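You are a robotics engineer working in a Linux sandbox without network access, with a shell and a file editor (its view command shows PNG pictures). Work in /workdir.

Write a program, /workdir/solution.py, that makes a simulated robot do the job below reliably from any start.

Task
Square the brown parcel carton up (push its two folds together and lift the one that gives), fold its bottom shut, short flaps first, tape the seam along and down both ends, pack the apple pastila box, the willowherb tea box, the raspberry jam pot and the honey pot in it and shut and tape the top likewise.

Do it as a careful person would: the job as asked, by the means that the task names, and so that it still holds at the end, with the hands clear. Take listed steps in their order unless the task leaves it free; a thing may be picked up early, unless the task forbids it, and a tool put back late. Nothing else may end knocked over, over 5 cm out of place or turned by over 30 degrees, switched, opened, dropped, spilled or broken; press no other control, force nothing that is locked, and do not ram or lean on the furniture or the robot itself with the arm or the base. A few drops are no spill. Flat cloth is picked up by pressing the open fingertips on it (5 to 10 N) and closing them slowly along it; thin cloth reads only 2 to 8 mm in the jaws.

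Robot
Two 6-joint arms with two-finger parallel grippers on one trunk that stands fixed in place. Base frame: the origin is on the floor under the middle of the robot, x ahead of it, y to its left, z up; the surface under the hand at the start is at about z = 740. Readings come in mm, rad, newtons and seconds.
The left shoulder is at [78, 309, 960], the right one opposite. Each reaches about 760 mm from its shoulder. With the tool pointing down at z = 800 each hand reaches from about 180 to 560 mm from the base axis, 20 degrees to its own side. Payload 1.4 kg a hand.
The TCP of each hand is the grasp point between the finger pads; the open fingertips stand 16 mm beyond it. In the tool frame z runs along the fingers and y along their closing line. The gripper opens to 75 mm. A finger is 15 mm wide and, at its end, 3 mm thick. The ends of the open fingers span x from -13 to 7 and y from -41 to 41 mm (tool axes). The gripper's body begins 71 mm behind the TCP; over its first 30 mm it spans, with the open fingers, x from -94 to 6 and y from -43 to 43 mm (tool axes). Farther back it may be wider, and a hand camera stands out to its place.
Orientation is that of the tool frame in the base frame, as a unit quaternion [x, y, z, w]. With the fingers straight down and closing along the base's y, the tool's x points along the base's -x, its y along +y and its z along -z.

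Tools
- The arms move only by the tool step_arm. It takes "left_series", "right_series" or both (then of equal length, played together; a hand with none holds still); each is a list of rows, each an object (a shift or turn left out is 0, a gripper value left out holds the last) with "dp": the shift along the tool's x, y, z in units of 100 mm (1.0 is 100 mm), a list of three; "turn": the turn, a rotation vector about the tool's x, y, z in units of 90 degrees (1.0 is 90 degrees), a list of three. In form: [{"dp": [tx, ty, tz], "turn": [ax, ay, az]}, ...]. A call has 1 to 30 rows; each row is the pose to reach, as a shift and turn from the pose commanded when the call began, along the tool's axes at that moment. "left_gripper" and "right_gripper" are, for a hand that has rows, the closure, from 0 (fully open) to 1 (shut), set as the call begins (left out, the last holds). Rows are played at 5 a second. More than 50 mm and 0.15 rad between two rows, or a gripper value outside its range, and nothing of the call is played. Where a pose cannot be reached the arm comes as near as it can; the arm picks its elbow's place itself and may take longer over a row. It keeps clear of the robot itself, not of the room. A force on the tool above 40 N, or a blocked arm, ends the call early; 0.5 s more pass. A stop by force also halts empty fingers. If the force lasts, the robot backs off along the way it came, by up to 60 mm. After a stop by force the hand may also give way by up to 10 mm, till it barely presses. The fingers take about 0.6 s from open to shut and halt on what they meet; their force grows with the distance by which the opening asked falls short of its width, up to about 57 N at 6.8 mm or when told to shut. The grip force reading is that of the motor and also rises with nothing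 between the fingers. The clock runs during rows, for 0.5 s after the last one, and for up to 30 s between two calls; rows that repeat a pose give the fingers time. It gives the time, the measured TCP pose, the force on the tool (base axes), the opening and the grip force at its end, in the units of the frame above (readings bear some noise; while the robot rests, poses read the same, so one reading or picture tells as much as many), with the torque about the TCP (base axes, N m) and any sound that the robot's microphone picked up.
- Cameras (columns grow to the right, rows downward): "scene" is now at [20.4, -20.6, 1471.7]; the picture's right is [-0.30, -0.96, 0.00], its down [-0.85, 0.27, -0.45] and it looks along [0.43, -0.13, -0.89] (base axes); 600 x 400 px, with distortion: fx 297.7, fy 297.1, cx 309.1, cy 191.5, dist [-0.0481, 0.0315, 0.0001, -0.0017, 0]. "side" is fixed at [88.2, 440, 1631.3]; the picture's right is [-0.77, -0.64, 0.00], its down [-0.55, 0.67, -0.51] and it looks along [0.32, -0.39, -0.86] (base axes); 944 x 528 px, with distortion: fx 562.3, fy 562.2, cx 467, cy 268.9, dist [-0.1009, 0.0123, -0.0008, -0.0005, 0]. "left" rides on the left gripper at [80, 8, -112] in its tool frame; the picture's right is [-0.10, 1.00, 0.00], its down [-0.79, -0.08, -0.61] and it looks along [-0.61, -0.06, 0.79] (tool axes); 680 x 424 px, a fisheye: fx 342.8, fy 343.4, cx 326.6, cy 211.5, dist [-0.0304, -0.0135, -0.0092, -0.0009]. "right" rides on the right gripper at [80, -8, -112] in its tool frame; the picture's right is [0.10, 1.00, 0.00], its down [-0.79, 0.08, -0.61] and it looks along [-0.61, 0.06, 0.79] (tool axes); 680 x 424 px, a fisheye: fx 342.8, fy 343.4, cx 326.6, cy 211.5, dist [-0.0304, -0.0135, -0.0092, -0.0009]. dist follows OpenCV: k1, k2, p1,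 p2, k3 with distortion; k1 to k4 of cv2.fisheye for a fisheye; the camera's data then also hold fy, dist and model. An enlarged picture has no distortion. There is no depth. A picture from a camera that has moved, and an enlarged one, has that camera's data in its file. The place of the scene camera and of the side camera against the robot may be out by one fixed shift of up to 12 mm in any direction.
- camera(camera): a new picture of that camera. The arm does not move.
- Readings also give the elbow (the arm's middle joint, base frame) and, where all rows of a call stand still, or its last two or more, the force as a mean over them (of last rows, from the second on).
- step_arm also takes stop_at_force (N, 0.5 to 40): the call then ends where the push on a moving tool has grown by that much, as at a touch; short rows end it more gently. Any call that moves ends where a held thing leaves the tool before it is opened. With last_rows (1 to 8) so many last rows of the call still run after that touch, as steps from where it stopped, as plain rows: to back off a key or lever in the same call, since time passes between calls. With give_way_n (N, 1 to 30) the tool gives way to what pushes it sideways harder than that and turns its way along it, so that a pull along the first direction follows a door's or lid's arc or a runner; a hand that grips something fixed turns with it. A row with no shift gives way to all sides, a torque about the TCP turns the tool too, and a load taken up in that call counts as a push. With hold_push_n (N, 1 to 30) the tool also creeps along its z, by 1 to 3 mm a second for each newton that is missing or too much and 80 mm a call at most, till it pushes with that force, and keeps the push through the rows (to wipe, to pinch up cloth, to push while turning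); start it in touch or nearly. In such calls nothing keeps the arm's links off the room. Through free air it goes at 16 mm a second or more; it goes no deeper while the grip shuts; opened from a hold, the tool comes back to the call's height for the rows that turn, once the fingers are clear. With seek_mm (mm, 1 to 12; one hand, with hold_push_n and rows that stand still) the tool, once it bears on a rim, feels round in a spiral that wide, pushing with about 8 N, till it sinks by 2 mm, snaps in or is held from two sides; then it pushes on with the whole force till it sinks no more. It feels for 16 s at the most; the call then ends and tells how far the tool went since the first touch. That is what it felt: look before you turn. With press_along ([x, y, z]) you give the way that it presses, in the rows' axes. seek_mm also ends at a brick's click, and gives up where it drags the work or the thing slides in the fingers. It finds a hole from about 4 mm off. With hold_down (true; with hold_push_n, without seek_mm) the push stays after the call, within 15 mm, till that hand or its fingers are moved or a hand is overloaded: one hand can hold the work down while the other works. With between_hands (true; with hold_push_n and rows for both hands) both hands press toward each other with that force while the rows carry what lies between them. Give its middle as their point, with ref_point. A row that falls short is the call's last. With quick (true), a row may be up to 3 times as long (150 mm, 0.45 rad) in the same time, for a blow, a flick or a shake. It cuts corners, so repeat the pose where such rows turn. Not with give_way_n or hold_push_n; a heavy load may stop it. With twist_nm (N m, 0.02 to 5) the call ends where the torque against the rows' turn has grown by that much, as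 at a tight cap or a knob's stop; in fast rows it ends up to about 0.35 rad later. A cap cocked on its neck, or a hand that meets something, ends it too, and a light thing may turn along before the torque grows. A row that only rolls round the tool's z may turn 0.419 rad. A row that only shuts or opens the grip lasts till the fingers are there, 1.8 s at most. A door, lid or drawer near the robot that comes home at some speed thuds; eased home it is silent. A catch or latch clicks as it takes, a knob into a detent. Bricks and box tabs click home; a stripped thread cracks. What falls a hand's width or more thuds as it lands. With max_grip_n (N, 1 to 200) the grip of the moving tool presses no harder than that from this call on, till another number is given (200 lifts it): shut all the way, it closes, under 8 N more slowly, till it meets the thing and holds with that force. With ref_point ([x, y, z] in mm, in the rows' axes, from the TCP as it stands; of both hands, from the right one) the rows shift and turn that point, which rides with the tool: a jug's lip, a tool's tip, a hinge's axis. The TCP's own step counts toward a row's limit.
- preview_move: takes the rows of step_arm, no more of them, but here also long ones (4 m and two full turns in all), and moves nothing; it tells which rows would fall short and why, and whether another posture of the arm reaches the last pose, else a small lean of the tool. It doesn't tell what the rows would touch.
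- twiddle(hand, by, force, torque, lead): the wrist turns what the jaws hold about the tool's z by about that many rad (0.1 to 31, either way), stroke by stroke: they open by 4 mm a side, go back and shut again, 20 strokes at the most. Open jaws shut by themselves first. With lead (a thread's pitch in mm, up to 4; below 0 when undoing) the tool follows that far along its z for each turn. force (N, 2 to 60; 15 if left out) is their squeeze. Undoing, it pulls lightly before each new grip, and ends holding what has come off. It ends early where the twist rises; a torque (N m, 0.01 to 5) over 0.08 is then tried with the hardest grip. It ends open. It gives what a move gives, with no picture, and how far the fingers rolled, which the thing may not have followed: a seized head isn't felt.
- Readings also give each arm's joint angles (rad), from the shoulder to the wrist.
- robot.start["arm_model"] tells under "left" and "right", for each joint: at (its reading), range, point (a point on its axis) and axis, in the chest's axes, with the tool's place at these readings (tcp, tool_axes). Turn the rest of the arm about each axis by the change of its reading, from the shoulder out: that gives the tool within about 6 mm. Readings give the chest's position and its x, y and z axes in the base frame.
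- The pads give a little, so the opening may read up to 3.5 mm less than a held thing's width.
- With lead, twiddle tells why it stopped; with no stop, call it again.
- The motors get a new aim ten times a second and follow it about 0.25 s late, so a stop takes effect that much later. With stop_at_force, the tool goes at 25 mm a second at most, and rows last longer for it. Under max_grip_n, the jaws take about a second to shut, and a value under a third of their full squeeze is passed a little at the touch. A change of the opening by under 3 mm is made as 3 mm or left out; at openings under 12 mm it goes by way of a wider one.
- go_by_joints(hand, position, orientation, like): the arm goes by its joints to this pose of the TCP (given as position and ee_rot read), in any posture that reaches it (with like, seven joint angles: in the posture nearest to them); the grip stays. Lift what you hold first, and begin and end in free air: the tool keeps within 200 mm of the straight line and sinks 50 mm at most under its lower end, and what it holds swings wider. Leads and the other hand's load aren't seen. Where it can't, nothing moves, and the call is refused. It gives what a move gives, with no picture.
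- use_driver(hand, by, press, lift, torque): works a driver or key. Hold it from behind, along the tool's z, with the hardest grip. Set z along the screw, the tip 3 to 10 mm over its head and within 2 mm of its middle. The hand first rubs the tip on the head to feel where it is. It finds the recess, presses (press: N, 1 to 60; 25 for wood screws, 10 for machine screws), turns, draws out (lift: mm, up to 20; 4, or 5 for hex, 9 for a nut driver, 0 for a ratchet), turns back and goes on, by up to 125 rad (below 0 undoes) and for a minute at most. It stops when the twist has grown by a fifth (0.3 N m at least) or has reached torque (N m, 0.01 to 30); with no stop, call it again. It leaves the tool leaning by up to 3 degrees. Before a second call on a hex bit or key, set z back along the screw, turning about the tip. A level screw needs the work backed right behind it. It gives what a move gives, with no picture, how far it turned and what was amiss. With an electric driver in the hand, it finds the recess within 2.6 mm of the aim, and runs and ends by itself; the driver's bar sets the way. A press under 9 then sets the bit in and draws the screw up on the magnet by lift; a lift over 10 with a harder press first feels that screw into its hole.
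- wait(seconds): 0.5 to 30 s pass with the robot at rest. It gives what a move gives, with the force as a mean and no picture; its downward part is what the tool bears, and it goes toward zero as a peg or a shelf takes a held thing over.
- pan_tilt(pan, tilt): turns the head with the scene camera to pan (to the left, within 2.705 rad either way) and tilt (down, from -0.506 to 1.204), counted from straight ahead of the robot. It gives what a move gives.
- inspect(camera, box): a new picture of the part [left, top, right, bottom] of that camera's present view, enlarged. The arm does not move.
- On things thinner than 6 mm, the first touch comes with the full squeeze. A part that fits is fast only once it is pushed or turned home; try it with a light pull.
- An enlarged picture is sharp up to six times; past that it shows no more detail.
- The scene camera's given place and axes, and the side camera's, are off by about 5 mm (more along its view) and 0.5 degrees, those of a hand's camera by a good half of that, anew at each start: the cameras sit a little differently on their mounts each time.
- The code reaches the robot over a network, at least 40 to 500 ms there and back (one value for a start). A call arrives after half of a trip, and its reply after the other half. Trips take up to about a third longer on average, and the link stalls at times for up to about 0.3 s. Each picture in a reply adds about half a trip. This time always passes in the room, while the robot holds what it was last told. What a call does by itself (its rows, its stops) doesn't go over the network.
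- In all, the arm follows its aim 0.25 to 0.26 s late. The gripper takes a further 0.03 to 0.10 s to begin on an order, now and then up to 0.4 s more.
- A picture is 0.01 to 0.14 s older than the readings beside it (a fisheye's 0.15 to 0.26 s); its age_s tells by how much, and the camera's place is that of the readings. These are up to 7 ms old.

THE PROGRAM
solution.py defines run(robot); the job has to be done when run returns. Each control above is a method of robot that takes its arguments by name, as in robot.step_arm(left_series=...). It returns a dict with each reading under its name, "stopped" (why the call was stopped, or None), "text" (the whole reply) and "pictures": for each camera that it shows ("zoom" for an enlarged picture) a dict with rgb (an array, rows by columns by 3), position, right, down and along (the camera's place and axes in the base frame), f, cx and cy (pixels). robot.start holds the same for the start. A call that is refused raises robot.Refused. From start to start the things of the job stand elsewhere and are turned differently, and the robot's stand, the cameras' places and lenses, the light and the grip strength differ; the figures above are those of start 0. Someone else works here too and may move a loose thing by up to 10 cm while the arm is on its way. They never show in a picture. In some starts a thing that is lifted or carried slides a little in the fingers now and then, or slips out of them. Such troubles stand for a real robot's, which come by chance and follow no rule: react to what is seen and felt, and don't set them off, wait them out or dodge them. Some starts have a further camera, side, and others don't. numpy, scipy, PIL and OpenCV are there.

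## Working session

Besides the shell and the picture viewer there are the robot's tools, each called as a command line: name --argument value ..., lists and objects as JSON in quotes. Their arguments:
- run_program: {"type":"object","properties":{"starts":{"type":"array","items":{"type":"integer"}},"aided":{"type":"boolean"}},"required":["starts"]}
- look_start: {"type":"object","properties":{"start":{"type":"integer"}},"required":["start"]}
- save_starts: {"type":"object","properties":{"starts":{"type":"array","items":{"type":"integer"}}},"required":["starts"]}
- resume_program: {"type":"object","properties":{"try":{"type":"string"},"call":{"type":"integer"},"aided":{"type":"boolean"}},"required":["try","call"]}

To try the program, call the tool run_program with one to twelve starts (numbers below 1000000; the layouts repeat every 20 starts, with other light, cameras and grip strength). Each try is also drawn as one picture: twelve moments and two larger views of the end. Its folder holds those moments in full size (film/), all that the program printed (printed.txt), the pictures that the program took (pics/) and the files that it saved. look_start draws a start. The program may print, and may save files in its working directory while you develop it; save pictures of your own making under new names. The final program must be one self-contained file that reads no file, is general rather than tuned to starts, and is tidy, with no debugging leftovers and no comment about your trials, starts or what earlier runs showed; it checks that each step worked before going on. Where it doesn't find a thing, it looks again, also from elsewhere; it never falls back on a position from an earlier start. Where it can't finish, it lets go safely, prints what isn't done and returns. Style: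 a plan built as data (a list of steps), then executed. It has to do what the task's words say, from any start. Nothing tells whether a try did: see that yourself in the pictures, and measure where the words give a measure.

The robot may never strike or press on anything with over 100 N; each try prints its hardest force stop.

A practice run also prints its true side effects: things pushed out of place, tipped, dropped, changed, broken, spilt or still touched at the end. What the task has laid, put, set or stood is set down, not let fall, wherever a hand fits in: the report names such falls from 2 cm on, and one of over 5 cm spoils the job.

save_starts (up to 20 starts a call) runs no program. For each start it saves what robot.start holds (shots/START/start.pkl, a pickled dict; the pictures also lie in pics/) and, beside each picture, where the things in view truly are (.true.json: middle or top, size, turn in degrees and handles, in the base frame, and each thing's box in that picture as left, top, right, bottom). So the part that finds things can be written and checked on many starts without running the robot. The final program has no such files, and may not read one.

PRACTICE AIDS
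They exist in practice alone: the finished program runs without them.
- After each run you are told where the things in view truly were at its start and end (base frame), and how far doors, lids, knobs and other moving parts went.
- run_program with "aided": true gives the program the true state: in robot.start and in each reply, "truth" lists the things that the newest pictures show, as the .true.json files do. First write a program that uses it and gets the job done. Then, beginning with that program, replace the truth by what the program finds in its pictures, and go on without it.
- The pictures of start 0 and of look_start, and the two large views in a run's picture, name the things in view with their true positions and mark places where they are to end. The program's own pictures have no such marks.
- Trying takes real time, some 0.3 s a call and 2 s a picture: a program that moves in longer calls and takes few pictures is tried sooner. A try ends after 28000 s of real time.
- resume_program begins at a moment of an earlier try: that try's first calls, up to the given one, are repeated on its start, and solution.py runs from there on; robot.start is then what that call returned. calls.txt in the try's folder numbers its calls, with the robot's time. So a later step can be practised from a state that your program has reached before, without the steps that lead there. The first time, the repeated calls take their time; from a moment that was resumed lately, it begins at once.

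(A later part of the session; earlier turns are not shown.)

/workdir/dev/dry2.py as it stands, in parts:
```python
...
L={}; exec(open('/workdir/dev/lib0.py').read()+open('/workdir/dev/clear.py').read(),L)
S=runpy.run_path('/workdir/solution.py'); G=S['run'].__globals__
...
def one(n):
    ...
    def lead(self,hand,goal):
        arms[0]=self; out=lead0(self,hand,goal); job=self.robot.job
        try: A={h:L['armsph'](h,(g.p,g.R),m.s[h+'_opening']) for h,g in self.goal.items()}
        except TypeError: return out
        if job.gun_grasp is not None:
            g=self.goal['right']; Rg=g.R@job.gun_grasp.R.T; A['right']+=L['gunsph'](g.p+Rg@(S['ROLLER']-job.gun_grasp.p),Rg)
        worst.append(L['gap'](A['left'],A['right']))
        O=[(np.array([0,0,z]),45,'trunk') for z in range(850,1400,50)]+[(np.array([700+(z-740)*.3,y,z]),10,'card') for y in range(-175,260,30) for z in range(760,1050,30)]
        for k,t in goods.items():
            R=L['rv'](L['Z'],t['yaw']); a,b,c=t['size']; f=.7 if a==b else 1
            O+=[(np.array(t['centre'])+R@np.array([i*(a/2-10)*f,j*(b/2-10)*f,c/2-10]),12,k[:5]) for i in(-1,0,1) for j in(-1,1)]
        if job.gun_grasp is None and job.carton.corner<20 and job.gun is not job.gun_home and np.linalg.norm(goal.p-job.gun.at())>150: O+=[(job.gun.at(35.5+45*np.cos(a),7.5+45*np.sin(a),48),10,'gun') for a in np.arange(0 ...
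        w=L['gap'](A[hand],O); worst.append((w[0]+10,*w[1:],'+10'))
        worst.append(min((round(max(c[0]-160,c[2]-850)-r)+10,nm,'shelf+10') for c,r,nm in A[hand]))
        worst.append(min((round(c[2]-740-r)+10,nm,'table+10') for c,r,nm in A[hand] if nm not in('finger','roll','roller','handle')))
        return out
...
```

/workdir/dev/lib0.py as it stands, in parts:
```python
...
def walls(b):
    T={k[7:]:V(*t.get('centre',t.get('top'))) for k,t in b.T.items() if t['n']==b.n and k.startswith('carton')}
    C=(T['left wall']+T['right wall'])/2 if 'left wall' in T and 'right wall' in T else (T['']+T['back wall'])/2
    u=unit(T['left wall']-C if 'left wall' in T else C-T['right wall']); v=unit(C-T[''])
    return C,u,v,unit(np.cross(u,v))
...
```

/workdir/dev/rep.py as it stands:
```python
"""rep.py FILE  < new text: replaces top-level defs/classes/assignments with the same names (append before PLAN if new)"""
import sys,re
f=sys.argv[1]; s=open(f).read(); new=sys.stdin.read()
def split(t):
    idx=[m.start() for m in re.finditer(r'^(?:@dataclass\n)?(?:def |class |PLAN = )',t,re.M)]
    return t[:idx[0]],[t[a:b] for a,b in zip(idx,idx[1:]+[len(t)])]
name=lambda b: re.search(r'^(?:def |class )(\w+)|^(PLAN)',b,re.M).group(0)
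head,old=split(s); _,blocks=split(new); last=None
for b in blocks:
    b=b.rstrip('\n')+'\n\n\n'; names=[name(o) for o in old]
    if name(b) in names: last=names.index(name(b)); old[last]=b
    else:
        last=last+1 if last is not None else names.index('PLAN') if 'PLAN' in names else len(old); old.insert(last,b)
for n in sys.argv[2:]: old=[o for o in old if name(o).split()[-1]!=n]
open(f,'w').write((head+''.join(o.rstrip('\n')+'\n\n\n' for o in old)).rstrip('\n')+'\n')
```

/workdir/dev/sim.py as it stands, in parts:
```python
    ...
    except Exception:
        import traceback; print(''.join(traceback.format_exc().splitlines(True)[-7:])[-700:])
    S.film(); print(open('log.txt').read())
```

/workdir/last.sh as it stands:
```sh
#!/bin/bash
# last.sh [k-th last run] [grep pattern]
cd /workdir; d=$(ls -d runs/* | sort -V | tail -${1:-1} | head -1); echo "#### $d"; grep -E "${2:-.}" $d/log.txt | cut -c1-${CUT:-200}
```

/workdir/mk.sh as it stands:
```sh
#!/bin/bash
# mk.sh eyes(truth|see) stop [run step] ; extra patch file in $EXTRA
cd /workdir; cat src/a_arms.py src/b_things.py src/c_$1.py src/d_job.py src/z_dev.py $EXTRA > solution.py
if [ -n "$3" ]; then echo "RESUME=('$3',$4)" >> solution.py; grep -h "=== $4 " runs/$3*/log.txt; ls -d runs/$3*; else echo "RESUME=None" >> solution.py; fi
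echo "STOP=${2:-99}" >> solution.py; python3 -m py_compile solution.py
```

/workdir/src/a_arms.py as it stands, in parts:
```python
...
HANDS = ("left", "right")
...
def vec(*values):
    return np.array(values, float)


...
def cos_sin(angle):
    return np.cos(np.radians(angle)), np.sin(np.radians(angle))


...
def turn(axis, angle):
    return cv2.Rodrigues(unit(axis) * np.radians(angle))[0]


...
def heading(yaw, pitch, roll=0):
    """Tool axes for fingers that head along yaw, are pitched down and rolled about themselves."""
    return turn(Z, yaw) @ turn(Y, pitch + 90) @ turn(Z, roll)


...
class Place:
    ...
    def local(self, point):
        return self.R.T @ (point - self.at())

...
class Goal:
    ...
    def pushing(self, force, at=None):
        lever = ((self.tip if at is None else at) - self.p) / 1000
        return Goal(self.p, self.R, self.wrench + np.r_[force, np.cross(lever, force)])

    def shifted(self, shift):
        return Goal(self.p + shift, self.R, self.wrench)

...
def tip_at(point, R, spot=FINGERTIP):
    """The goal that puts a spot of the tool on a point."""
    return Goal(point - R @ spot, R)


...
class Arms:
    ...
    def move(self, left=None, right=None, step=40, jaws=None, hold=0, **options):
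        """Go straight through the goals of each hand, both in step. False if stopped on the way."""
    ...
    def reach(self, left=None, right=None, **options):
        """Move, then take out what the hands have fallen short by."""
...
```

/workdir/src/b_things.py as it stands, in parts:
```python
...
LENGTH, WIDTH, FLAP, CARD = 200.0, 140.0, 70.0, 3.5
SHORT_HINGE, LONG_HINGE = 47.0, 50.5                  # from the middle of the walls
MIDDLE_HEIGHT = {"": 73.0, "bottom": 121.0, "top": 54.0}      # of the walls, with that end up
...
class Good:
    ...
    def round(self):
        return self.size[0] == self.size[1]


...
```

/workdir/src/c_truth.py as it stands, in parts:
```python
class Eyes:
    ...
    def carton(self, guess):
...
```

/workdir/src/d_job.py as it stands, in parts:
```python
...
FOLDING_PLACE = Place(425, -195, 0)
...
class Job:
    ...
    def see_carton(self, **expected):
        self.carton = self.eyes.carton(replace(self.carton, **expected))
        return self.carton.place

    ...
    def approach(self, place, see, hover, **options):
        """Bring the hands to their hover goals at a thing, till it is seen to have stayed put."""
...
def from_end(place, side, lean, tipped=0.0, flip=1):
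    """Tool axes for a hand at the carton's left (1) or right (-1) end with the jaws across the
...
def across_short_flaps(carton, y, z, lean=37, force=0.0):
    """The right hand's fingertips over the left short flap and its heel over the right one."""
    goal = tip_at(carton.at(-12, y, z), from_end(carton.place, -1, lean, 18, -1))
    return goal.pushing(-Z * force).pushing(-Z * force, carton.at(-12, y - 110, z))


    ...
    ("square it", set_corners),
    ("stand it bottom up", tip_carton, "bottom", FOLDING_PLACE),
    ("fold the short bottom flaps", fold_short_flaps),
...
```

```bash
cd /workdir
python3 dev/rep.py src/d_job.py <<'E'
def stand_carton(job):
    """Take it by the upper one of its bottom flaps and turn that end up."""
    arms = job.arms

    def on_flap(place, tilt, height=0.0, radius=48):
        c, s = cos_sin(tilt)
        along, across = LONG_HINGE + radius, WIDTH / 2 + CARD / 2
        point = place.at(across * s - along * c, 12,
                         (MIDDLE_HEIGHT["bottom"] + along) * s + (MIDDLE_HEIGHT[""] + across) * c + height)
        return tip_at(point, from_end(place, 1, 66, min(90 - tilt, 72)))

    place = job.approach(job.carton.place, job.see_carton, lambda at: {"left": on_flap(at, 0, 50, 95)},
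                         jaws={"left": 50})
    arms.reach(left=on_flap(place, 0, 5, 92), step=20)
    arms.move(left=on_flap(place, 0, 5), step=12)
    arms.move(left=on_flap(place, 18, 5), jaws={"left": 10}, step=12)
    arms.move(jaws={"left": 0}, hold=2, max_grip_n=200)
    arms.move(left=[on_flap(place, 40, 20), on_flap(FOLDING_PLACE, 70, 25), on_flap(FOLDING_PLACE, 90, 22)], step=15)
    arms.reach(left=on_flap(FOLDING_PLACE, 90, 4), step=8)
    arms.move(jaws={"left": 40}, hold=2)
    arms.move(left=arms.goal["left"].shifted(FOLDING_PLACE.R @ vec(0, 60, 45)), step=15)
    job.see_carton(place=FOLDING_PLACE, end_up="bottom")

def by_end_walls(place, height, tipped, gap=0.0, force=0.0, x=0.0):
    """The left hand's shut fingertips and the right hand's spread ones on the end walls."""
    inward = place.R @ Y * force
    left = place.R @ turn(X, -37) @ heading(0, min(90 - 0.7 * tipped, 80))
    return {"left": tip_at(place.at(x, 104 + gap, height), left).pushing(-inward),
            "right": tip_at(place.at(x, -107 - gap, height), from_end(place, -1, 37, tipped, -1)).pushing(inward)}

def take_by_end_walls(job, height, tipped, force):
    over = MIDDLE_HEIGHT[job.carton.end_up] + 110
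    place = job.approach(job.carton.place, job.see_carton, lambda at: by_end_walls(at, over, 30, 40),
                         jaws={"left": 0, "right": 62})
    job.arms.reach(**by_end_walls(place, height, tipped, 20))
    job.arms.move(**by_end_walls(place, height, tipped, 0, force), step=8)
    return place

def tip_carton(job, end_up, to):
    """Turn it between the hands by a quarter turn, its upper side going away from the robot."""
    arms, begin, end = job.arms, MIDDLE_HEIGHT[job.carton.end_up] + 4, MIDDLE_HEIGHT[end_up] + 4
    place = take_by_end_walls(job, begin, 64, 9)
    for at, height, tipped, x in ((place, begin + 20, 64, 0), (place, 155, 34, 0), (to, 160, 0, -30),
                                  (to, end + 22, -16, -22), (to, end - 10, -16, 0)):
        arms.move(**by_end_walls(at, height, tipped, 0, 9, x), step=10)
    arms.move(**by_end_walls(to, end, -10, 30), step=10)
    job.see_carton(place=to, end_up=end_up)
E
sed -i 's/("stand it bottom up", tip_carton, "bottom", FOLDING_PLACE)/("stand it bottom up", stand_carton)/' src/d_job.py
./mk.sh truth 99; python3 dev/dry2.py 19 6 0 | grep -v open_carton; ./mk.sh truth 99 048_start0 5
```

```text
START 19
   !! gap (24, 'heel', 'shelf+10')    [58] stand_carton:637 L(268,
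=== 9 @107 end t=152 cpu=3

START 6
   !! gap (24, 'cam', 'honey', '+10')    [50] set_corners:515 L(410,-
   !! gap (24, 'heel', 'shelf+10')    [59] stand_carton:637 L(268,
=== 9 @108 end t=153 cpu=5

START 0
   !! gap (24, 'cam', 'honey', '+10')    [50] set_corners:515 L(410,-
   !! gap (24, 'heel', 'shelf+10')    [59] stand_carton:637 L(268,
=== 9 @108 end t=153 cpu=7

=== 5 @55 stand it bottom up t=85 cpu=1
runs/048_start0
```

resume_program --try "048_start0" --call 55 --aided true

```text
start 0: the program ran to its end; ended at 116 s after 22 calls; force stops 0; side effects: parcel left bottom is still touched; picture: runs/051_start0/film.png
truly, at the start (base frame, mm): brown parcel carton middle [466.0, -163.0, 742.0], turned -114.0 degrees; apple pastila box middle [515.0, 89.0, 765.0], turned -97.0 degrees; brown parcel carton inside top [425.0, -145.0, 813.0], turned -114.0 degrees; willowherb tea box middle [599.0, 78.0, 783.0], turned -97.0 degrees; raspberry jam pot middle [434.0, 144.0, 785.0], turned -97.0 degrees; honey pot middle [423.0, 57.0, 785.0], turned -97.0 degrees; brown parcel carton back bottom flap middle [330.0, -256.0, 751.0], turned to 0.0 degrees (shut 90.0, open 0.0); brown parcel carton front bottom flap middle [387.0, -128.0, 742.0], turned to 0.0 degrees (shut 90.0, open 0.0); brown parcel carton right bottom flap middle [322.0, -285.0, 744.0], turned to -0.0 degrees (shut 90.0, open 0.0); brown parcel carton left bottom flap middle [403.0, -102.0, 748.0], turned to 0.0 degrees (shut 90.0, open 0.0); brown parcel carton back wall middle [410.0, -291.0, 751.0], turned to 178.0 degrees (shut 90.0, open 0.0); brown parcel carton left wall middle [478.0, -136.0, 748.0], turned to 2.0 degrees (shut 90.0, open 0.0); brown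 parcel carton back top flap middle [489.0, -326.0, 751.0], turned to 0.0 degrees (shut 90.0, open 0.0); brown parcel carton front top flap middle [545.0, -198.0, 742.0], turned to 0.0 degrees (shut 90.0, open 0.0); brown parcel carton left top flap middle [553.0, -169.0, 748.0], turned to 0.0 degrees (shut 90.0, open 0.0); parcel goods board middle [508.0, 90.0, 744.0], turned -97.0 degrees
truly, at the end (base frame, mm): brown parcel carton middle [322.0, -173.0, 877.0], turned -54.0 degrees; apple pastila box middle [515.0, 89.0, 765.0], turned -97.0 degrees; brown parcel carton inside top [377.0, -123.0, 918.0], turned -54.0 degrees; willowherb tea box middle [599.0, 78.0, 783.0], turned -97.0 degrees; raspberry jam pot middle [434.0, 144.0, 785.0], turned -97.0 degrees; honey pot middle [423.0, 57.0, 785.0], turned -97.0 degrees; brown parcel carton right wall middle [447.0, -227.0, 896.0], turned to 76.2 degrees (shut 90.0, open 0.0); brown parcel carton left bottom flap middle [324.0, -49.0, 939.0], turned to -0.6 degrees (shut 90.0, open 0.0); brown parcel carton right top flap middle [453.0, -241.0, 815.0], turned to 0.0 degrees (shut 90.0, open 0.0); brown parcel carton right bottom flap middle [441.0, -212.0, 977.0], turned to -0.0 degrees (shut 90.0, open 0.0); brown parcel carton back bottom flap middle [449.0, -103.0, 962.0], turned to -1.5 degrees (shut 90.0, open 0.0); brown parcel carton left wall middle [330.0, -64.0, 858.0], turned to 76.2 degrees (shut 90.0, open 0.0); brown parcel carton front bottom flap middle [316.0, -157.0, 962.0], turned to 0.2 degrees (shut 90.0, open 0.0); brown parcel carton back wall middle [455.0, -118.0, 877.0], turned to 103.8 degrees (shut 90.0, open 0.0); brown parcel carton back top flap middle [461.0, -133.0, 793.0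], turned to -0.4 degrees (shut 90.0, open 0.0); brown parcel carton front top flap middle [330.0, -187.0, 793.0], turned to 2.6 degrees (shut 90.0, open 0.0)
truly, parts that move: brown parcel carton back bottom flap turns from 90 (shut) to 0 (open) degrees: 0 at the start, -8.7 to 0 on the way, -1.5 at the end; brown parcel carton front bottom flap turns from 90 (shut) to 0 (open) degrees: 0 at the start, 0 to 0.2 on the way, 0.2 at the end; brown parcel carton right bottom flap turns from 90 (shut) to 0 (open) degrees: -0 at the start, -0 to -0 on the way, -0 at the end; brown parcel carton left bottom flap turns from 90 (shut) to 0 (open) degrees: 0 at the start, -0.7 to 0 on the way, -0.6 at the end; brown parcel carton back wall turns from 90 (shut) to 0 (open) degrees: 178 at the start, 88.2 to 178 on the way, 103.8 at the end; brown parcel carton left wall turns from 90 (shut) to 0 (open) degrees: 2 at the start, 2 to 76.7 on the way, 76.2 at the end; brown parcel carton back top flap turns from 90 (shut) to 0 (open) degrees: 0 at the start, -0.4 to 0.7 on the way, -0.4 at the end; brown parcel carton front top flap turns from 90 (shut) to 0 (open) degrees: 0 at the start, 0 to 4.8 on the way, 2.6 at the end
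```

```bash
cd /workdir; ./last.sh 1 | cut -d' ' -f1,3-
```

```text
####
=== @55 stand it bottom up t=85 cpu=0
[56] L(262,-207,934) e(-1,0,-1) F(0,1,1) o50 | c(406,-228,742) y-2 t0 lw73
[59] L(262,-212,890) e(-2,-1,1) F(0,2,2) o50 | c(406,-228,742) y-2 t0 lw73
[60] L(306,-213,892) e(-2,0,2) F(-2,2,0) o50 | c(407,-228,742) y-3 t0 lw73
[61] L(334,-212,942) e(-1,1,-8) F(0,-1,-2) o10 | c(409,-230,763) y-3 t11 bb-3 lw76
[62] L(334,-213,945) e(-1,1,-5) F(0,0,-1) o3 | c(410,-227,762) y-5 t11 bb-9 ft5 lw77
[63] L(497,-181,979) e(0,2,-2) F(-2,0,-1) o2 | c(358,-195,863) y1 t88 bb-4 lw77
[64] L(500,-184,975) e(3,-1,11) F(4,-1,5) o2 | c(363,-193,864) y1 t90 lw74
[65] L(499,-184,974) e(2,-1,11) F(4,-1,5) o2 | c(362,-193,864) y1 t90 lw74
[66] L(499,-184,975) e(3,-1,12) F(0,0,0) o40 | c(360,-193,861) y2 t90 lw75
[67] L(494,-123,993) e(-3,0,-16) F(2,-1,0) o40 | c(367,-185,861) y10 t90 lw76
=== @70 fold the short bottom flaps t=108 cpu=1
[71] L(430,-61,991) e(16,-9,33) F(3,0,5) o44 R(458,-325,892) e(-5,2,-4) F(-2,1,0) o0 | c(347,-169,868) y24 t91 lw76
[74] L(376,-37,988) e(15,-9,30) F(3,0,5) o44 R(473,-283,897) e(-1,1,1) F(-3,2,-1) o0 | c(322,-173,877) y36 t93 ft3 lw76
TROUBLE not standing [ 388.5 -145.5  877. ]
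```

```bash
cd /workdir && python3 - <<'E'
s=open('dev/dry2.py').read()
s=s.replace("        w=L['gap'](A[hand],O)","""        import traceback
        if any(f.name=='swing' for f in traceback.extract_stack()) and job.carton.corner>20:
            c=job.carton; hx,hz=(121,147) if not c.end_up else (73,S['MIDDLE_HEIGHT'][c.end_up]+54+67*np.cos(np.radians(min(c.flaps))))
            def dist(p): d=np.abs(c.place.local(p)-[0,0,hz/2])-[hx,104,hz/2]; return np.linalg.norm(np.maximum(d,0))+min(d.max(),0)
            worst.append(min((round(dist(p)-r)+10,nm,'carton+10') for p,r,nm in A[hand]))
        w=L['gap'](A[hand],O)""")
open('dev/dry2.py','w').write(s)
s=open('src/d_job.py').read()
s=s.replace('on_flap(at, 0, 50, 95)','on_flap(at, 0, 100, 95)')
s=s.replace('''    arms.reach(left=on_flap(FOLDING_PLACE, 90, 4), step=8)
    arms.move(jaws={"left": 40}, hold=2)
    arms.move(left=arms.goal["left"].shifted(FOLDING_PLACE.R @ vec(0, 60, 45)), step=15)
''','''    standing = on_flap(FOLDING_PLACE, 90, 5)
    arms.move(left=standing, step=8)
    arms.move(jaws={"left": 30}, hold=2)
    arms.move(left=[standing.shifted(vec(0, 25, 50)), standing.shifted(vec(-30, 130, 60))], step=20)
''').replace('on_flap(FOLDING_PLACE, 90, 22)','on_flap(FOLDING_PLACE, 90, 26)')
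open('src/d_job.py','w').write(s)
E
./mk.sh truth 99; python3 dev/dry2.py 19 6 | grep -v open_carton; ./mk.sh truth 99 048_start0 5
```

```text
START 19
   !! gap (24, 'heel', 'shelf+10')    [58] stand_carton:637 L(268,
   !! gap (24, 'finger', 'carton+10')    [95] fold_long_flap:592 R(19
=== 9 @107 end t=153 cpu=3

START 6
   !! gap (24, 'cam', 'honey', '+10')    [50] set_corners:515 L(410,-
   !! gap (24, 'heel', 'shelf+10')    [59] stand_carton:637 L(268,
   !! gap (24, 'finger', 'carton+10')    [96] fold_long_flap:592 R(19
=== 9 @108 end t=154 cpu=6

=== 5 @55 stand it bottom up t=85 cpu=1
runs/048_start0
```

resume_program --try "048_start0" --call 55 --aided true

```text
start 0: the program ran to its end; ended at 177 s after 58 calls; force stops 0; side effects: none; picture: runs/052_start0/film.png
truly, at the start (base frame, mm): brown parcel carton middle [466.0, -163.0, 742.0], turned -114.0 degrees; apple pastila box middle [515.0, 89.0, 765.0], turned -97.0 degrees; brown parcel carton inside top [425.0, -145.0, 813.0], turned -114.0 degrees; willowherb tea box middle [599.0, 78.0, 783.0], turned -97.0 degrees; raspberry jam pot middle [434.0, 144.0, 785.0], turned -97.0 degrees; honey pot middle [423.0, 57.0, 785.0], turned -97.0 degrees; brown parcel carton back bottom flap middle [330.0, -256.0, 751.0], turned to 0.0 degrees (shut 90.0, open 0.0); brown parcel carton front bottom flap middle [387.0, -128.0, 742.0], turned to 0.0 degrees (shut 90.0, open 0.0); brown parcel carton right bottom flap middle [322.0, -285.0, 744.0], turned to -0.0 degrees (shut 90.0, open 0.0); brown parcel carton left bottom flap middle [403.0, -102.0, 748.0], turned to 0.0 degrees (shut 90.0, open 0.0); brown parcel carton back wall middle [410.0, -291.0, 751.0],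 turned to 178.0 degrees (shut 90.0, open 0.0); brown parcel carton left wall middle [478.0, -136.0, 748.0], turned to 2.0 degrees (shut 90.0, open 0.0); brown parcel carton back top flap middle [489.0, -326.0, 751.0], turned to 0.0 degrees (shut 90.0, open 0.0); brown parcel carton front top flap middle [545.0, -198.0, 742.0], turned to 0.0 degrees (shut 90.0, open 0.0); brown parcel carton left top flap middle [553.0, -169.0, 748.0], turned to 0.0 degrees (shut 90.0, open 0.0); parcel goods board middle [508.0, 90.0, 744.0], turned -97.0 degrees
truly, at the end (base frame, mm): brown parcel carton middle [295.0, -206.0, 742.0], turned 9.0 degrees; apple pastila box middle [515.0, 89.0, 765.0], turned -97.0 degrees; brown parcel carton inside top [302.0, -250.0, 813.0], turned 9.0 degrees; willowherb tea box middle [599.0, 78.0, 783.0], turned -97.0 degrees; raspberry jam pot middle [434.0, 144.0, 785.0], turned -97.0 degrees; honey pot middle [423.0, 57.0, 785.0], turned -97.0 degrees; brown parcel carton back top flap middle [277.0, -121.0, 885.0], turned to 0.7 degrees (shut 90.0, open 0.0); brown parcel carton left top flap middle [179.0, -141.0, 814.0], turned to -0.0 degrees (shut 90.0, open 0.0); brown parcel carton back wall middle [291.0, -206.0, 885.0], turned to 88.2 degrees (shut 90.0, open 0.0); brown parcel carton left wall middle [193.0, -222.0, 814.0], turned to 91.8 degrees (shut 90.0, open 0.0); brown parcel carton front top flap middle [282.0, -120.0, 742.0], turned to 0.8 degrees (shut 90.0, open 0.0); brown parcel carton right top flap middle [381.0, -108.0, 814.0], turned to 0.0 degrees (shut 90.0, open 0.0); brown parcel carton back bottom flap middle [305.0, -292.0, 884.0], turned to 1.5 degrees (shut 90.0, open 0.0); brown parcel carton right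 wall middle [394.0, -190.0, 814.0], turned to 91.8 degrees (shut 90.0, open 0.0); brown parcel carton left bottom flap middle [206.0, -303.0, 814.0], turned to 1.4 degrees (shut 90.0, open 0.0); radio tuning knob middle [391.0, -803.0, 946.0], turned to 0.0 degrees (shut 0.0, open 270.0)
truly, parts that move: brown parcel carton back bottom flap turns from 90 (shut) to 0 (open) degrees: 0 at the start, -10.4 to 1.7 on the way, 1.5 at the end; brown parcel carton front bottom flap turns from 90 (shut) to 0 (open) degrees: 0 at the start, -1.1 to 1.2 on the way, 1.2 at the end; brown parcel carton right bottom flap turns from 90 (shut) to 0 (open) degrees: -0 at the start, -0 to 1.9 on the way, 1.4 at the end; brown parcel carton left bottom flap turns from 90 (shut) to 0 (open) degrees: 0 at the start, 0 to 8.7 on the way, 1.4 at the end; brown parcel carton back wall turns from 90 (shut) to 0 (open) degrees: 178 at the start, 88.1 to 178 on the way, 88.2 at the end; brown parcel carton left wall turns from 90 (shut) to 0 (open) degrees: 2 at the start, 2 to 91.9 on the way, 91.8 at the end; brown parcel carton back top flap turns from 90 (shut) to 0 (open) degrees: 0 at the start, -0.6 to 2.4 on the way, 0.7 at the end; brown parcel carton front top flap turns from 90 (shut) to 0 (open) degrees: 0 at the start, -0.4 to 5.2 on the way, 0.8 at the end
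```

```bash
cd /workdir; ./last.sh 1 | cut -d' ' -f1,3-
```

```text
####
=== @55 stand it bottom up t=85 cpu=1
[56] L(262,-207,985) e(-2,1,0) F(0,2,0) o50 | c(408,-227,742) y-3 t0 lw92
[59] L(264,-206,887) e(-2,2,-3) F(0,1,2) o50 | c(408,-227,742) y-3 t0 lw92
[60] L(266,-208,891) e(-1,-1,1) F(-1,1,0) o50 | c(408,-227,742) y-3 t0 lw92
[61] L(311,-211,894) e(0,-2,5) F(-1,1,2) o50 | c(411,-227,742) y-5 t0 lw90
[62] L(335,-210,938) e(-2,1,-13) F(0,0,-2) o10 | c(408,-223,759) y-7 t9 bb-3 lw89 stopped in row 6 (left hand): the held thing left the tool; the commanded pose is now the measured on
[63] L(335,-211,939) e(0,-1,2) F(-1,-1,0) o3 | c(408,-221,756) y-8 t9 bb-10 ft5 lw89
[64] L(498,-182,978) e(1,1,-7) F(-6,4,-2) o3 | c(353,-189,874) y1 t90 lw89
[65] L(500,-181,971) e(3,2,7) F(4,-3,4) o3 | c(356,-188,868) y1 t91 lw89
[66] L(499,-181,966) e(2,2,2) F(2,-1,2) o30 | c(354,-193,861) y3 t90 lw88
[67] L(468,-53,1020) e(1,0,-4) F(3,-2,2) o30 | c(354,-193,861) y3 t90 lw88
=== @70 fold the short bottom flaps t=108 cpu=1
[71] L(417,-52,954) e(-1,1,-4) F(2,-2,1) o45 R(434,-331,895) e(0,1,-1) F(0,-1,1) o0 | c(354,-193,861) y3 t90 lw88
[74] L(420,-76,967) e(0,-1,3) F(-2,2,-1) o45 R(431,-308,892) e(-1,0,-4) F(1,-1,-1) o0 | c(354,-193,861) y3 t90 lw88
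[75] L(420,-76,962) e(0,0,-2) F(-1,1,0) o45 R(433,-309,897) e(1,0,1) F(0,-2,-1) o0 | c(354,-193,861) y3 t90 lw88
[76] L(418,-103,964) e(-3,-5,0) F(-3,4,-1) o44 R(429,-291,899) e(-2,6,3) F(0,-2,0) o0 | c(345,-189,862) y25 t90 lb9 lw67
[77] L(415,-126,948) e(-7,-4,-11) F(0,1,0) o45 R(429,-290,899) e(-3,6,3) F(1,-1,0) o0 | c(335,-218,861) y50 t90 lw54
[78] L(419,-144,945) e(-5,-4,11) F(0,4,4) o45 R(430,-292,898) e(-2,5,2) F(1,-1,0) o0 | c(335,-217,861) y51 t90 lw46
[79] L(419,-136,911) e(-4,2,9) F(-2,0,7) o45 R(431,-294,897) e(0,2,1) F(1,0,-1) o0 | c(337,-219,861) y51 t90 lw47
[81] L(419,-62,932) e(0,1,-6) F(3,-1,0) o45 R(433,-313,964) e(1,-1,2) F(1,0,-1) o0 | c(340,-238,861) y47 t90 lw66
[82] L(419,-66,893) e(-1,1,-3) F(1,0,1) o45 R(432,-310,964) e(0,-1,2) F(2,-1,0) o0 | c(339,-237,861) y47 t90 lw66
[83] L(418,-67,893) e(-1,0,-3) F(-1,0,1) o45 | c(339,-237,861) y47 t90 lw66
[84] L(419,-101,908) e(-1,-14,12) F(-2,2,-1) o45 R(426,-276,965) e(-5,11,3) F(2,-3,0) o0 | c(316,-208,861) y43 t90 lw67
[85] L(420,-102,908) e(0,-15,12) F(-2,2,0) o45 R(423,-258,953) e(-7,5,-5) F(0,0,0) o0 | c(306,-183,861) y42 t90 lw58
[86] L(421,-100,908) e(1,-12,12) F(0,1,0) o45 R(424,-248,923) e(-5,-4,-11) F(-2,-1,0) o0 | c(305,-169,861) y42 t90 lw52
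[87] L(423,-95,904) e(2,-7,8) F(-1,2,1) o45 R(427,-245,909) e(-2,-6,3) F(-4,-2,7) o0 | c(308,-166,861) y43 t90 lw52
[88] L(419,-62,891) e(0,1,-5) F(2,-1,0) o45 R(411,-138,966) e(0,-3,1) F(1,-1,0) o0 | c(259,-146,861) y66 t90 lw65
[89] R(406,-142,901) e(-6,-4,-11) F(1,1,1) o0 | c(256,-146,861) y65 t90 lw69
=== @89 fold the far bottom flap t=136 cpu=1
[90] L(491,-53,964) e(1,0,0) F(-2,1,0) o52 | c(255,-147,861) y64 t90 lw70
[91] L(494,-122,958) e(0,-1,2) F(-4,1,0) o52 | c(255,-147,861) y64 t90 lw70
[92] L(495,-122,959) e(1,-2,3) F(-2,2,1) o0 | c(255,-147,861) y64 t90 lw70
[93] L(467,-119,934) e(-1,2,-14) F(3,-1,1) o0 | c(250,-149,861) y59 t90 lw76
[94] R(415,-253,1007) e(-2,-1,2) F(-2,2,-1) o0 | c(250,-149,861) y59 t90 lw76
[95] L(448,-119,887) e(-2,4,-29) F(0,1,2) o0 | c(226,-170,861) y41 t90 lw82
[96] L(465,-123,941) e(1,-1,-4) F(1,-1,-2) o0 | c(225,-171,861) y39 t90 lw82
[97] L(465,-124,942) e(1,-2,-3) F(0,0,-2) o19 | c(225,-171,861) y39 t90 lw82
[98] L(454,-56,947) e(0,-1,-5) F(2,-2,0) o19 | c(225,-171,861) y39 t90 lw82
[99] R(194,-575,972) e(2,-2,-3) F(1,-1,1) o0 | c(225,-171,861) y39 t90 lw82
=== @101 fold the near bottom flap t=158 cpu=1
[102] L(145,-76,962) e(-1,-2,-2) F(1,1,-2) o52 | c(295,-206,742) y99 t0 lw92
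[103] L(145,-76,966) e(0,-2,3) F(0,-1,-1) o52 | c(295,-206,742) y99 t0 lw92
[104] L(188,-124,958) e(1,2,1) F(0,3,0) o52 | c(295,-206,742) y99 t0 lw92
[105] L(189,-125,957) e(1,1,1) F(0,2,0) o0 | c(295,-206,742) y99 t0 lw92
[106] L(207,-104,937) e(-1,6,-11) F(0,0,2) o0 | c(295,-206,742) y99 t0 lw92
  !! reach left (216,-83,921) q(-57,28,158,-93,101,-79) -0.10
[107] L(218,-89,857) e(-5,9,-59) F(0,1,1) o0 | c(295,-206,742) y99 t0 lw92
  !! reach left (216,-84,921) q(-58,27,158,-91,101,-78) -0.08
[108] L(211,-106,949) e(0,1,4) F(0,1,-2) o0 | c(295,-206,742) y99 t0 lw92
[109] L(212,-106,949) e(0,1,4) F(1,-1,-1) o19 | c(295,-206,742) y99 t0 lw92
[110] L(175,-50,955) e(1,0,2) F(1,-2,-1) o19 | c(295,-206,742) y99 t0 lw92
TROUBLE not standing [ 293.  -206.   813.5]
```

```bash
cd /workdir; sed -n '/^class Gun/,/^def [a-z]*(b/p' dev/lib0.py | head -50; grep -n -A4 "def gunR" dev/lib0.py; cat dev/e30.py; cat dev/clear.py
```

```text
class Gun:
    def __init__(s,b,h,Rrel,hand='right'): s.b,s.h,s.Rrel,s.hand=b,h,Rrel,hand
    def pose(s,Pr,Rg,F=(0,0,0)):
        return loaded(s.hand,(Pr+Rg@(s.h-ROLLER),Rg@s.Rrel),[(Z*4.2,Pr+Rg@(V(10,-10,0)-ROLLER)),(V(*F),Pr)])
    def now(s):
        P,R=s.b.meas(s.hand); Rg=R@s.Rrel.T; return P+Rg@(ROLLER-s.h),Rg
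    def force(s):
        b=s.b; q=ik(s.hand,*b.meas(s.hand)); tau=KP*(ik(s.hand,*b.cmd[s.hand])-q); Pr,Rg=s.now(); P=b.meas(s.hand)[0]; J=jac(s.hand,q)
        A=lambda Q: np.array([J.T@np.r_[e,np.cross((Q-P)/1000,e)] for e in np.eye(3)]).T
        tau=tau-A(Pr+Rg@(V(10,-10,0)-ROLLER))@Z*4.2; w=1/V(.8,.8,.8,.12,.12,.12)
        return np.linalg.lstsq(A(Pr)*w[:,None],tau*w,rcond=None)[0],tau
    def show(s,tag,dirn=Y):
        Pr,Rg=s.now(); F,tau=s.force()
        log(f"[{s.b.n}] {tag} roller{I(Pr)} phi {np.degrees(np.arctan2(-Rg[:,0]@dirn,-Rg[2,0])):.0f} lean {np.degrees(np.arcsin(Rg[2,2])):.1f} F{F} tau{I(tau*100)}",s.b.r['stopped'] or '')
def boxframe(b):
157:def gunR(s,phi):
158-    """gun's axes for travel along s, handle leaning phi toward s"""
159-    x=-Z*np.cos(np.radians(phi))-s*np.sin(np.radians(phi)); z=np.cross(Z,s)
160-    return np.c_[x,np.cross(z,x),z]
161-def gunstate(b):
def run(robot):
    b=resumed(robot,'040',164); q=b.cam('side')
    g=Gun(b,*pickle.load(open('/workdir/runs/038_start1/grasp.pkl','rb'))); g.dq=b.log[164]['dq']
    C,u,v,w=walls(b); T=C+Z*54; RL=ori(-50,50,-45)
    def go(d,z,phi,n,F):
        e=g.step(T+u*d+Z*z,gunR(u,phi),n,F); F,tau=g.force(); Rg=g.now()[1]
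        log(f'[{b.n}] {d},{z},{phi} e{I(e)} lean {np.degrees(np.arcsin(Rg[2,2])):.0f} F{F}',I(walls(b)[0]),I(walls(b)[3]*100),b.r['stopped'] or '')
    b.swing(left=(V(250,480,950),ori(20,80)))
    for f in (30,60,85): go(92,12,f,-Z,3)
    go(99,12,85,-Z,3); go(110,14,85,None,0); go(122,0,85,None,0)
    b.swing(left=(V(330,250,1150),ori(-20,40,-20)))
    b.swing(left=tip(T+u*10-v*20+Z*130,RL))
    b.move(left=tip(T+u*10-v*20+Z*3,RL),step=20); b.move(left=push('left',tip(T+u*10-v*20,RL),-Z*11)); b.show(); log(bstate(b))
    go(116,-8,85,-u,1)
    for z in (-8,-20,-35,-50,-58): go(116,z,85,-u,4)
    b.zoom('side',q,T+u*100,4)
    go(120,-55,85,None,0)
    b.move(left=tip(T+u*10-v*20+Z*130,RL)); b.swing(left=(V(330,250,1150),ori(-20,40,-20))); b.swing(left=(V(250,480,950),ori(20,80)))
    go(150,-40,60,None,0); go(180,-10,30,None,0); go(180,40,0,None,0)
    b.move(right=g.pose(T-u*200+Z*60,gunR(u,0)))
    b.zoom('side',q,T+u*60,4)
    P=V(370,-620,764)+rv(Z,42)@V(80,17.3,5); RG=rv(Z,42)
    b.swing(right=g.pose(P+RG@ROLLER+Z*120,RG)); b.move(right=g.pose(P+RG@ROLLER+Z*10,RG),step=20); b.move(right=(P+RG@g.h-Z*4,RG@g.Rrel),step=8); b.show('down',['right'])
    b.move(grip=dict(right=.2),hold=2); b.move(right=(P+RG@g.h+Z*120,RG@g.Rrel)); b.cam('side'); log(gunstate(b),bstate(b))
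    b.save()
"""sphere model of arms and gun, for clearances"""
def seg(a,b,r,name,n=None):
    n=n or int(np.linalg.norm(b-a)/(r*.7))+2
    return [(a+(b-a)*t,r,name) for t in np.linspace(0,1,n)]
def armsph(h,pose,opening=0):
    p,R=pose; q=ik(h,p,R); e=V(np.cos(q[0]),np.sin(q[0]),0); fp=q[1]+q[2]-np.pi/2; pitch=fp+q[3]
    S=BASE[h]+20*e; E=S+L1*(np.sin(q[1])*e+np.cos(q[1])*Z); f=np.cos(fp)*e-np.sin(fp)*Z; n=np.sin(fp)*e+np.cos(fp)*Z
    W4=E+245*f+60*n; W5=W4+74*(np.cos(pitch)*e-np.sin(pitch)*Z); t=lambda *a: p+R@V(*a)
    o=seg(S,E,40,'upper')+seg(E+60*n+30*f,W4,38,'fore')+seg(W4,W5,42,'wrist')+seg(W5,t(-44,0,-90),33,'body')
    for y in(-33,0,33): o+=seg(t(-82,y,-78),t(-6,y,-78),14,'plate')
    for s in(-1,1):
        y=s*opening/2; o+=seg(t(0,y,12),t(-10,y+5*s,-20),6,'finger')+seg(t(-8,y+13*s,-48),t(-82,y+13*s,-58),14,'heel')
    return o+seg(t(0,0,-119),t(72,0,-119),7,'stalk')+[(t(83,0,-119),18,'cam')]
def gunsph(Pr,Rg):
    t=lambda *a: Pr+Rg@(V(*a)-ROLLER)
    o=seg(t(-150,-17,0),t(-32,-17,0),16,'handle')+seg(t(141.5,-50.5,-20),t(141.5,-50.5,20),12,'roller')
    for a in range(0,360,30): o.append((t(35.5+28*cs(a)[0],7.5+28*cs(a)[1],0),33,'roll'))
    return o
def gap(A,B):
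    a=np.array([x[0] for x in A]); b=np.array([x[0] for x in B])
    D=np.linalg.norm(a[:,None]-b[None],axis=2)-np.array([x[1] for x in A])[:,None]-np.array([x[1] for x in B])[None]
    i,j=np.unravel_index(D.argmin(),D.shape); return round(float(D[i,j])),A[i][2],B[j][2]
```

```bash
cd /workdir
python3 dev/rep.py src/d_job.py <<'E'
def on_short_flap(carton, side, angle, radius, gap=0.0, force=0.0):
    """The pad of the outer finger, jaws open, on the left (1) or right (-1) short flap."""
    c, s = cos_sin(angle)
    outward = vec(0, side * c, s)
    point = vec(-6, side * (101.75 - radius * s), radius * c - CARD) + outward * (gap + 2)
    R = carton.place.R @ turn(X, angle / 10 - 56 if side > 0 else 40) @ heading(0, 72)
    return tip_at(carton.at(*point), R, vec(0, side * 37.5, 16)).pushing(-carton.place.R @ outward * force)

def fold_short_flaps(job):
    """Fold each while the other hand braces the opposite end; then the right hand holds both down."""
    arms = job.arms

    def beside(carton, gap, radii=(54, 54)):
        return {hand: on_short_flap(carton, side, 0, radius, gap)
                for hand, side, radius in zip(HANDS, (1, -1), radii)}

    job.approach(job.carton.place, job.see_carton, lambda at: beside(replace(job.carton, place=at), 30),
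                 jaws={"left": 75, "right": 75})
    carton = job.carton
    for side in (1, -1):
        arms.reach(**beside(carton, 14, (54, 0)[::side]), step=20)
        for angle, radius in ((10, 54), (35, 56), (65, 53), (100, 48)):
            pushes = [on_short_flap(carton, side, angle, radius, 0, 3.5),
                      on_short_flap(carton, -side, 0, 0, 0, max(3.5 * cos_sin(angle)[0], 0))]
            arms.move(*pushes[::side], step=10, hold=8 * (angle > 90))
        ways = [[on_short_flap(carton, side, 65, 50), on_short_flap(carton, side, 20, 54)],
                on_short_flap(carton, -side, 0, 0, 14)]
        arms.move(*ways[::side], step=20)
    arms.move(on_short_flap(carton, 1, 0, 45, 70), across_short_flaps(carton, -50, 70))
    job.see_carton(flaps=(58, 58, 0, 0))
    carton = job.carton
    arms.reach(right=across_short_flaps(carton, 60, 52))
    arms.move(right=[across_short_flaps(carton, 60, 20), across_short_flaps(carton, 55, -3, 37, 2)], step=10)
E
sed -i 's/    arms.move(left=on_flap(place, 18, 5), jaws={"left": 10}, step=12)/    arms.move(left=on_flap(place, 18, 18), jaws={"left": 22}, step=12)/' src/d_job.py
./mk.sh truth 99; python3 dev/dry2.py 19 | grep -v open_carton; ./mk.sh truth 99 052_start0 6
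```

```text
START 19
   !! gap (24, 'heel', 'shelf+10')    [58] stand_carton:634 L(268,
   !! gap (15, 'finger', 'carton+10')    [69] approach:389 L(419,-82,
   !! gap (20, 'finger', 'finger')    [93] fold_long_flap:581 R(41
   !! gap (11, 'finger', 'carton+10')    [98] fold_long_flap:589 R(19
=== 9 @110 end t=163 cpu=4

=== 6 @70 fold the short bottom flaps t=108 cpu=1
runs/052_start0
```

```bash
cd /workdir; grep -n -B1 -A22 "def step\|Gun.step" dev/lib0.py | head -50; cat dev/e26.py; cat dev/e24.py | tail -32
```

```text
220-    return Pm-P
221:Gun.step=gstep
def run(robot):
    b=resumed(robot,'039',138); p=b.cam('scene')
    g=Gun(b,*pickle.load(open('/workdir/runs/038_start1/grasp.pkl','rb')))
    C,u,v,w=walls(b); T=C+Z*54; RL=side(u,v,1,45,0)
    def go(d,z,phi,n,F):
        e=g.step(T+u*d+Z*z,gunR(u,phi),n,F); F,tau=g.force(); Rg=g.now()[1]
        log(f'[{b.n}] {d},{z},{phi} e{I(e)} lean {np.degrees(np.arcsin(Rg[2,2])):.0f} F{F}',I(walls(b)[0]),*[round(b.T[f'carton {k} bottom flap']['now']) for k in('front','back')],[n for n in b.T if 'tape' in n and 'gun' not in n])
    for z in (-45,-30,-18,-8): go(-116,z,0,u,3.5)
    go(-116,2,0,u,1); go(-116,14,0,u,0); go(-98,16,0,None,0); go(-95,12,0,-Z,2)
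    b.zoom('scene',p,T-u*100,4)
    for d in (-90,-75,-60,-45): go(d,12,0,-Z,4)
    b.zoom('scene',p,T-u*100,4)
    b.move(left=[tip(T+u*55+Z*10,RL),tip(T+u*70+Z*70,RL),tip(T+u*230+Z*70,RL)],step=20); log(bstate(b))
    for d in (-25,0,25,50,75,90): go(d,12,0,-Z,4)
    b.zoom('scene',p,T,2.5); q=b.cam('side'); b.zoom('side',q,T,3.5); go(90,12,0,-Z,4)
    b.save()
    b.move(left=[B(-1,65,Fv=1),B(-1,42)],step=15); log(bstate(b))
    b.move(grip={'left':.75},hold=2); b.move(left=B(-1,42,135,55),step=20); log(bstate(b))
    b.move(left=B(-1,20,135,135))
    b.head([450,-400,780])
    b.swing(right=(V(400,-450,1020),ori(-10,65)))
    b.swing(right=(V(300,-650,950),ori(-20,90)))
    p=b.cam('scene'); G,RG=gunframe(b); log(bstate(b))
    RT=RG@ori(0,90); h=V(-80,-17.3,-5)
    b.move(right=[(G+RG@h+Z*90,RT)],left=None,grip=dict(right=0.2))
    b.move(right=[(G+RG@h-Z*5,RT)],step=15)
    b.move(grip=dict(right=1),hold=3)
    P=V(370,-620,764)
    b.move(right=[(G+RG@h+Z*25,RT),(P+Z*25,ori(42,90)),(P,ori(42,90))],step=15)
    b.move(grip=dict(right=0.2),hold=2)
    b.move(right=(P+Z*120,ori(42,90))); log(gunstate(b))
    G,RG=gunframe(b); RT=RG@ori(180,90); h=V(-46,-17.3,-5)
    b.swing(right=(G+RG@h+Z*110,RT))
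    b.move(right=[(G+RG@h-Z*6,RT)],step=15)
    b.move(grip=dict(right=1),hold=3); b.show('shut',['right']); log(gunstate(b),b.r.get('right_finger_force'))
    P,R=b.meas('right'); G,RG=gunframe(b)
    h=RG.T@(P-G); Rrel=RG.T@R; log('h',h)
    pickle.dump((h,Rrel),open('grasp.pkl','wb')); g=Gun(b,h,Rrel)
    b.move(right=(P+Z*120,R),step=15)
    C,u,v,w=walls(b); T=C+Z*54
    RL=side(u,v,1,45,0)
    b.swing(right=g.pose(V(470,-520,870),gunR(u,0)),left=tip(T+u*55+Z*75,RL),grip=dict(left=0)); b.show('turned')
    for z,F in ((35,0),(20,5),(8,9),(0,12)):
        b.move(left=push('left',tip(T+u*55+Z*z,RL),-Z*F),step=10); b.show(z,['left']); log(bstate(b))
    b.move(right=g.pose(T-u*150-Z*55,gunR(u,0)),step=20); g.show('near',u); log(gunstate(b))
    b.head(T-u*100); p=b.cam('scene'); b.zoom('scene',p,T-u*50,2)
    b.cam('right'); p=b.cam('side'); b.zoom('side',p,T-u*50,3)
    b.save()
```

resume_program --try "052_start0" --call 70 --aided true

```text
start 0: the program ran to its end; ended at 168 s after 36 calls; force stops 0; side effects: none; picture: runs/053_start0/film.png
truly, at the start (base frame, mm): brown parcel carton middle [466.0, -163.0, 742.0], turned -114.0 degrees; apple pastila box middle [515.0, 89.0, 765.0], turned -97.0 degrees; brown parcel carton inside top [425.0, -145.0, 813.0], turned -114.0 degrees; willowherb tea box middle [599.0, 78.0, 783.0], turned -97.0 degrees; raspberry jam pot middle [434.0, 144.0, 785.0], turned -97.0 degrees; honey pot middle [423.0, 57.0, 785.0], turned -97.0 degrees; brown parcel carton back bottom flap middle [330.0, -256.0, 751.0], turned to 0.0 degrees (shut 90.0, open 0.0); brown parcel carton front bottom flap middle [387.0, -128.0, 742.0], turned to 0.0 degrees (shut 90.0, open 0.0); brown parcel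 carton right bottom flap middle [322.0, -285.0, 744.0], turned to -0.0 degrees (shut 90.0, open 0.0); brown parcel carton left bottom flap middle [403.0, -102.0, 748.0], turned to 0.0 degrees (shut 90.0, open 0.0); brown parcel carton back wall middle [410.0, -291.0, 751.0], turned to 178.0 degrees (shut 90.0, open 0.0); brown parcel carton left wall middle [478.0, -136.0, 748.0], turned to 2.0 degrees (shut 90.0, open 0.0); brown parcel carton back top flap middle [489.0, -326.0, 751.0], turned to 0.0 degrees (shut 90.0, open 0.0); brown parcel carton front top flap middle [545.0, -198.0, 742.0], turned to 0.0 degrees (shut 90.0, open 0.0); brown parcel carton left top flap middle [553.0, -169.0, 748.0], turned to 0.0 degrees (shut 90.0, open 0.0); parcel goods board middle [508.0, 90.0, 744.0], turned -97.0 degrees
truly, at the end (base frame, mm): brown parcel carton middle [349.0, -23.0, 850.0], turned -126.0 degrees; apple pastila box middle [518.0, 91.0, 765.0], turned -98.0 degrees; brown parcel carton inside top [385.0, -49.0, 778.0], turned -126.0 degrees; willowherb tea box middle [601.0, 80.0, 783.0], turned -98.0 degrees; raspberry jam pot middle [437.0, 147.0, 785.0], turned -98.0 degrees; honey pot middle [425.0, 59.0, 785.0], turned -98.0 degrees; brown parcel carton front bottom flap middle [419.0, -73.0, 850.0], turned to -1.1 degrees (shut 90.0, open 0.0); brown parcel carton left wall middle [380.0, 22.0, 794.0], turned to 48.0 degrees (shut 90.0, open 0.0); brown parcel carton front top flap middle [278.0, 27.0, 850.0], turned to -0.2 degrees (shut 90.0, open 0.0); brown parcel carton left bottom flap middle [447.0, -27.0, 795.0], turned to 2.4 degrees (shut 90.0, open 0.0); brown parcel carton left top flap middle [313.0, 69.0, 795.0], turned to 1.2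 degrees (shut 90.0, open 0.0); parcel goods board middle [510.0, 92.0, 744.0], turned -98.0 degrees; brown parcel carton back wall middle [294.0, -99.0, 742.0], turned to 132.0 degrees (shut 90.0, open 0.0); brown parcel carton right wall middle [262.0, -143.0, 797.0], turned to 48.0 degrees (shut 90.0, open 0.0); brown parcel carton back bottom flap middle [364.0, -149.0, 742.0], turned to 0.0 degrees (shut 90.0, open 0.0); brown parcel carton right bottom flap middle [329.0, -191.0, 797.0], turned to 0.6 degrees (shut 90.0, open 0.0)
truly, parts that move: brown parcel carton back bottom flap turns from 90 (shut) to 0 (open) degrees: 0 at the start, -10.4 to 0.1 on the way, 0 at the end; brown parcel carton front bottom flap turns from 90 (shut) to 0 (open) degrees: 0 at the start, -1.1 to 0.2 on the way, -1.1 at the end; brown parcel carton right bottom flap turns from 90 (shut) to 0 (open) degrees: -0 at the start, -0 to 8.2 on the way, 0.6 at the end; brown parcel carton left bottom flap turns from 90 (shut) to 0 (open) degrees: 0 at the start, 0 to 15 on the way, 2.4 at the end; brown parcel carton back wall turns from 90 (shut) to 0 (open) degrees: 178 at the start, 88.2 to 178 on the way, 132 at the end; brown parcel carton left wall turns from 90 (shut) to 0 (open) degrees: 2 at the start, 2 to 91.8 on the way, 48 at the end; brown parcel carton back top flap turns from 90 (shut) to 0 (open) degrees: 0 at the start, 0 to 1.8 on the way, 1.8 at the end; brown parcel carton front top flap turns from 90 (shut) to 0 (open) degrees: 0 at the start, -0.2 to 5.2 on the way, -0.2 at the end
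```

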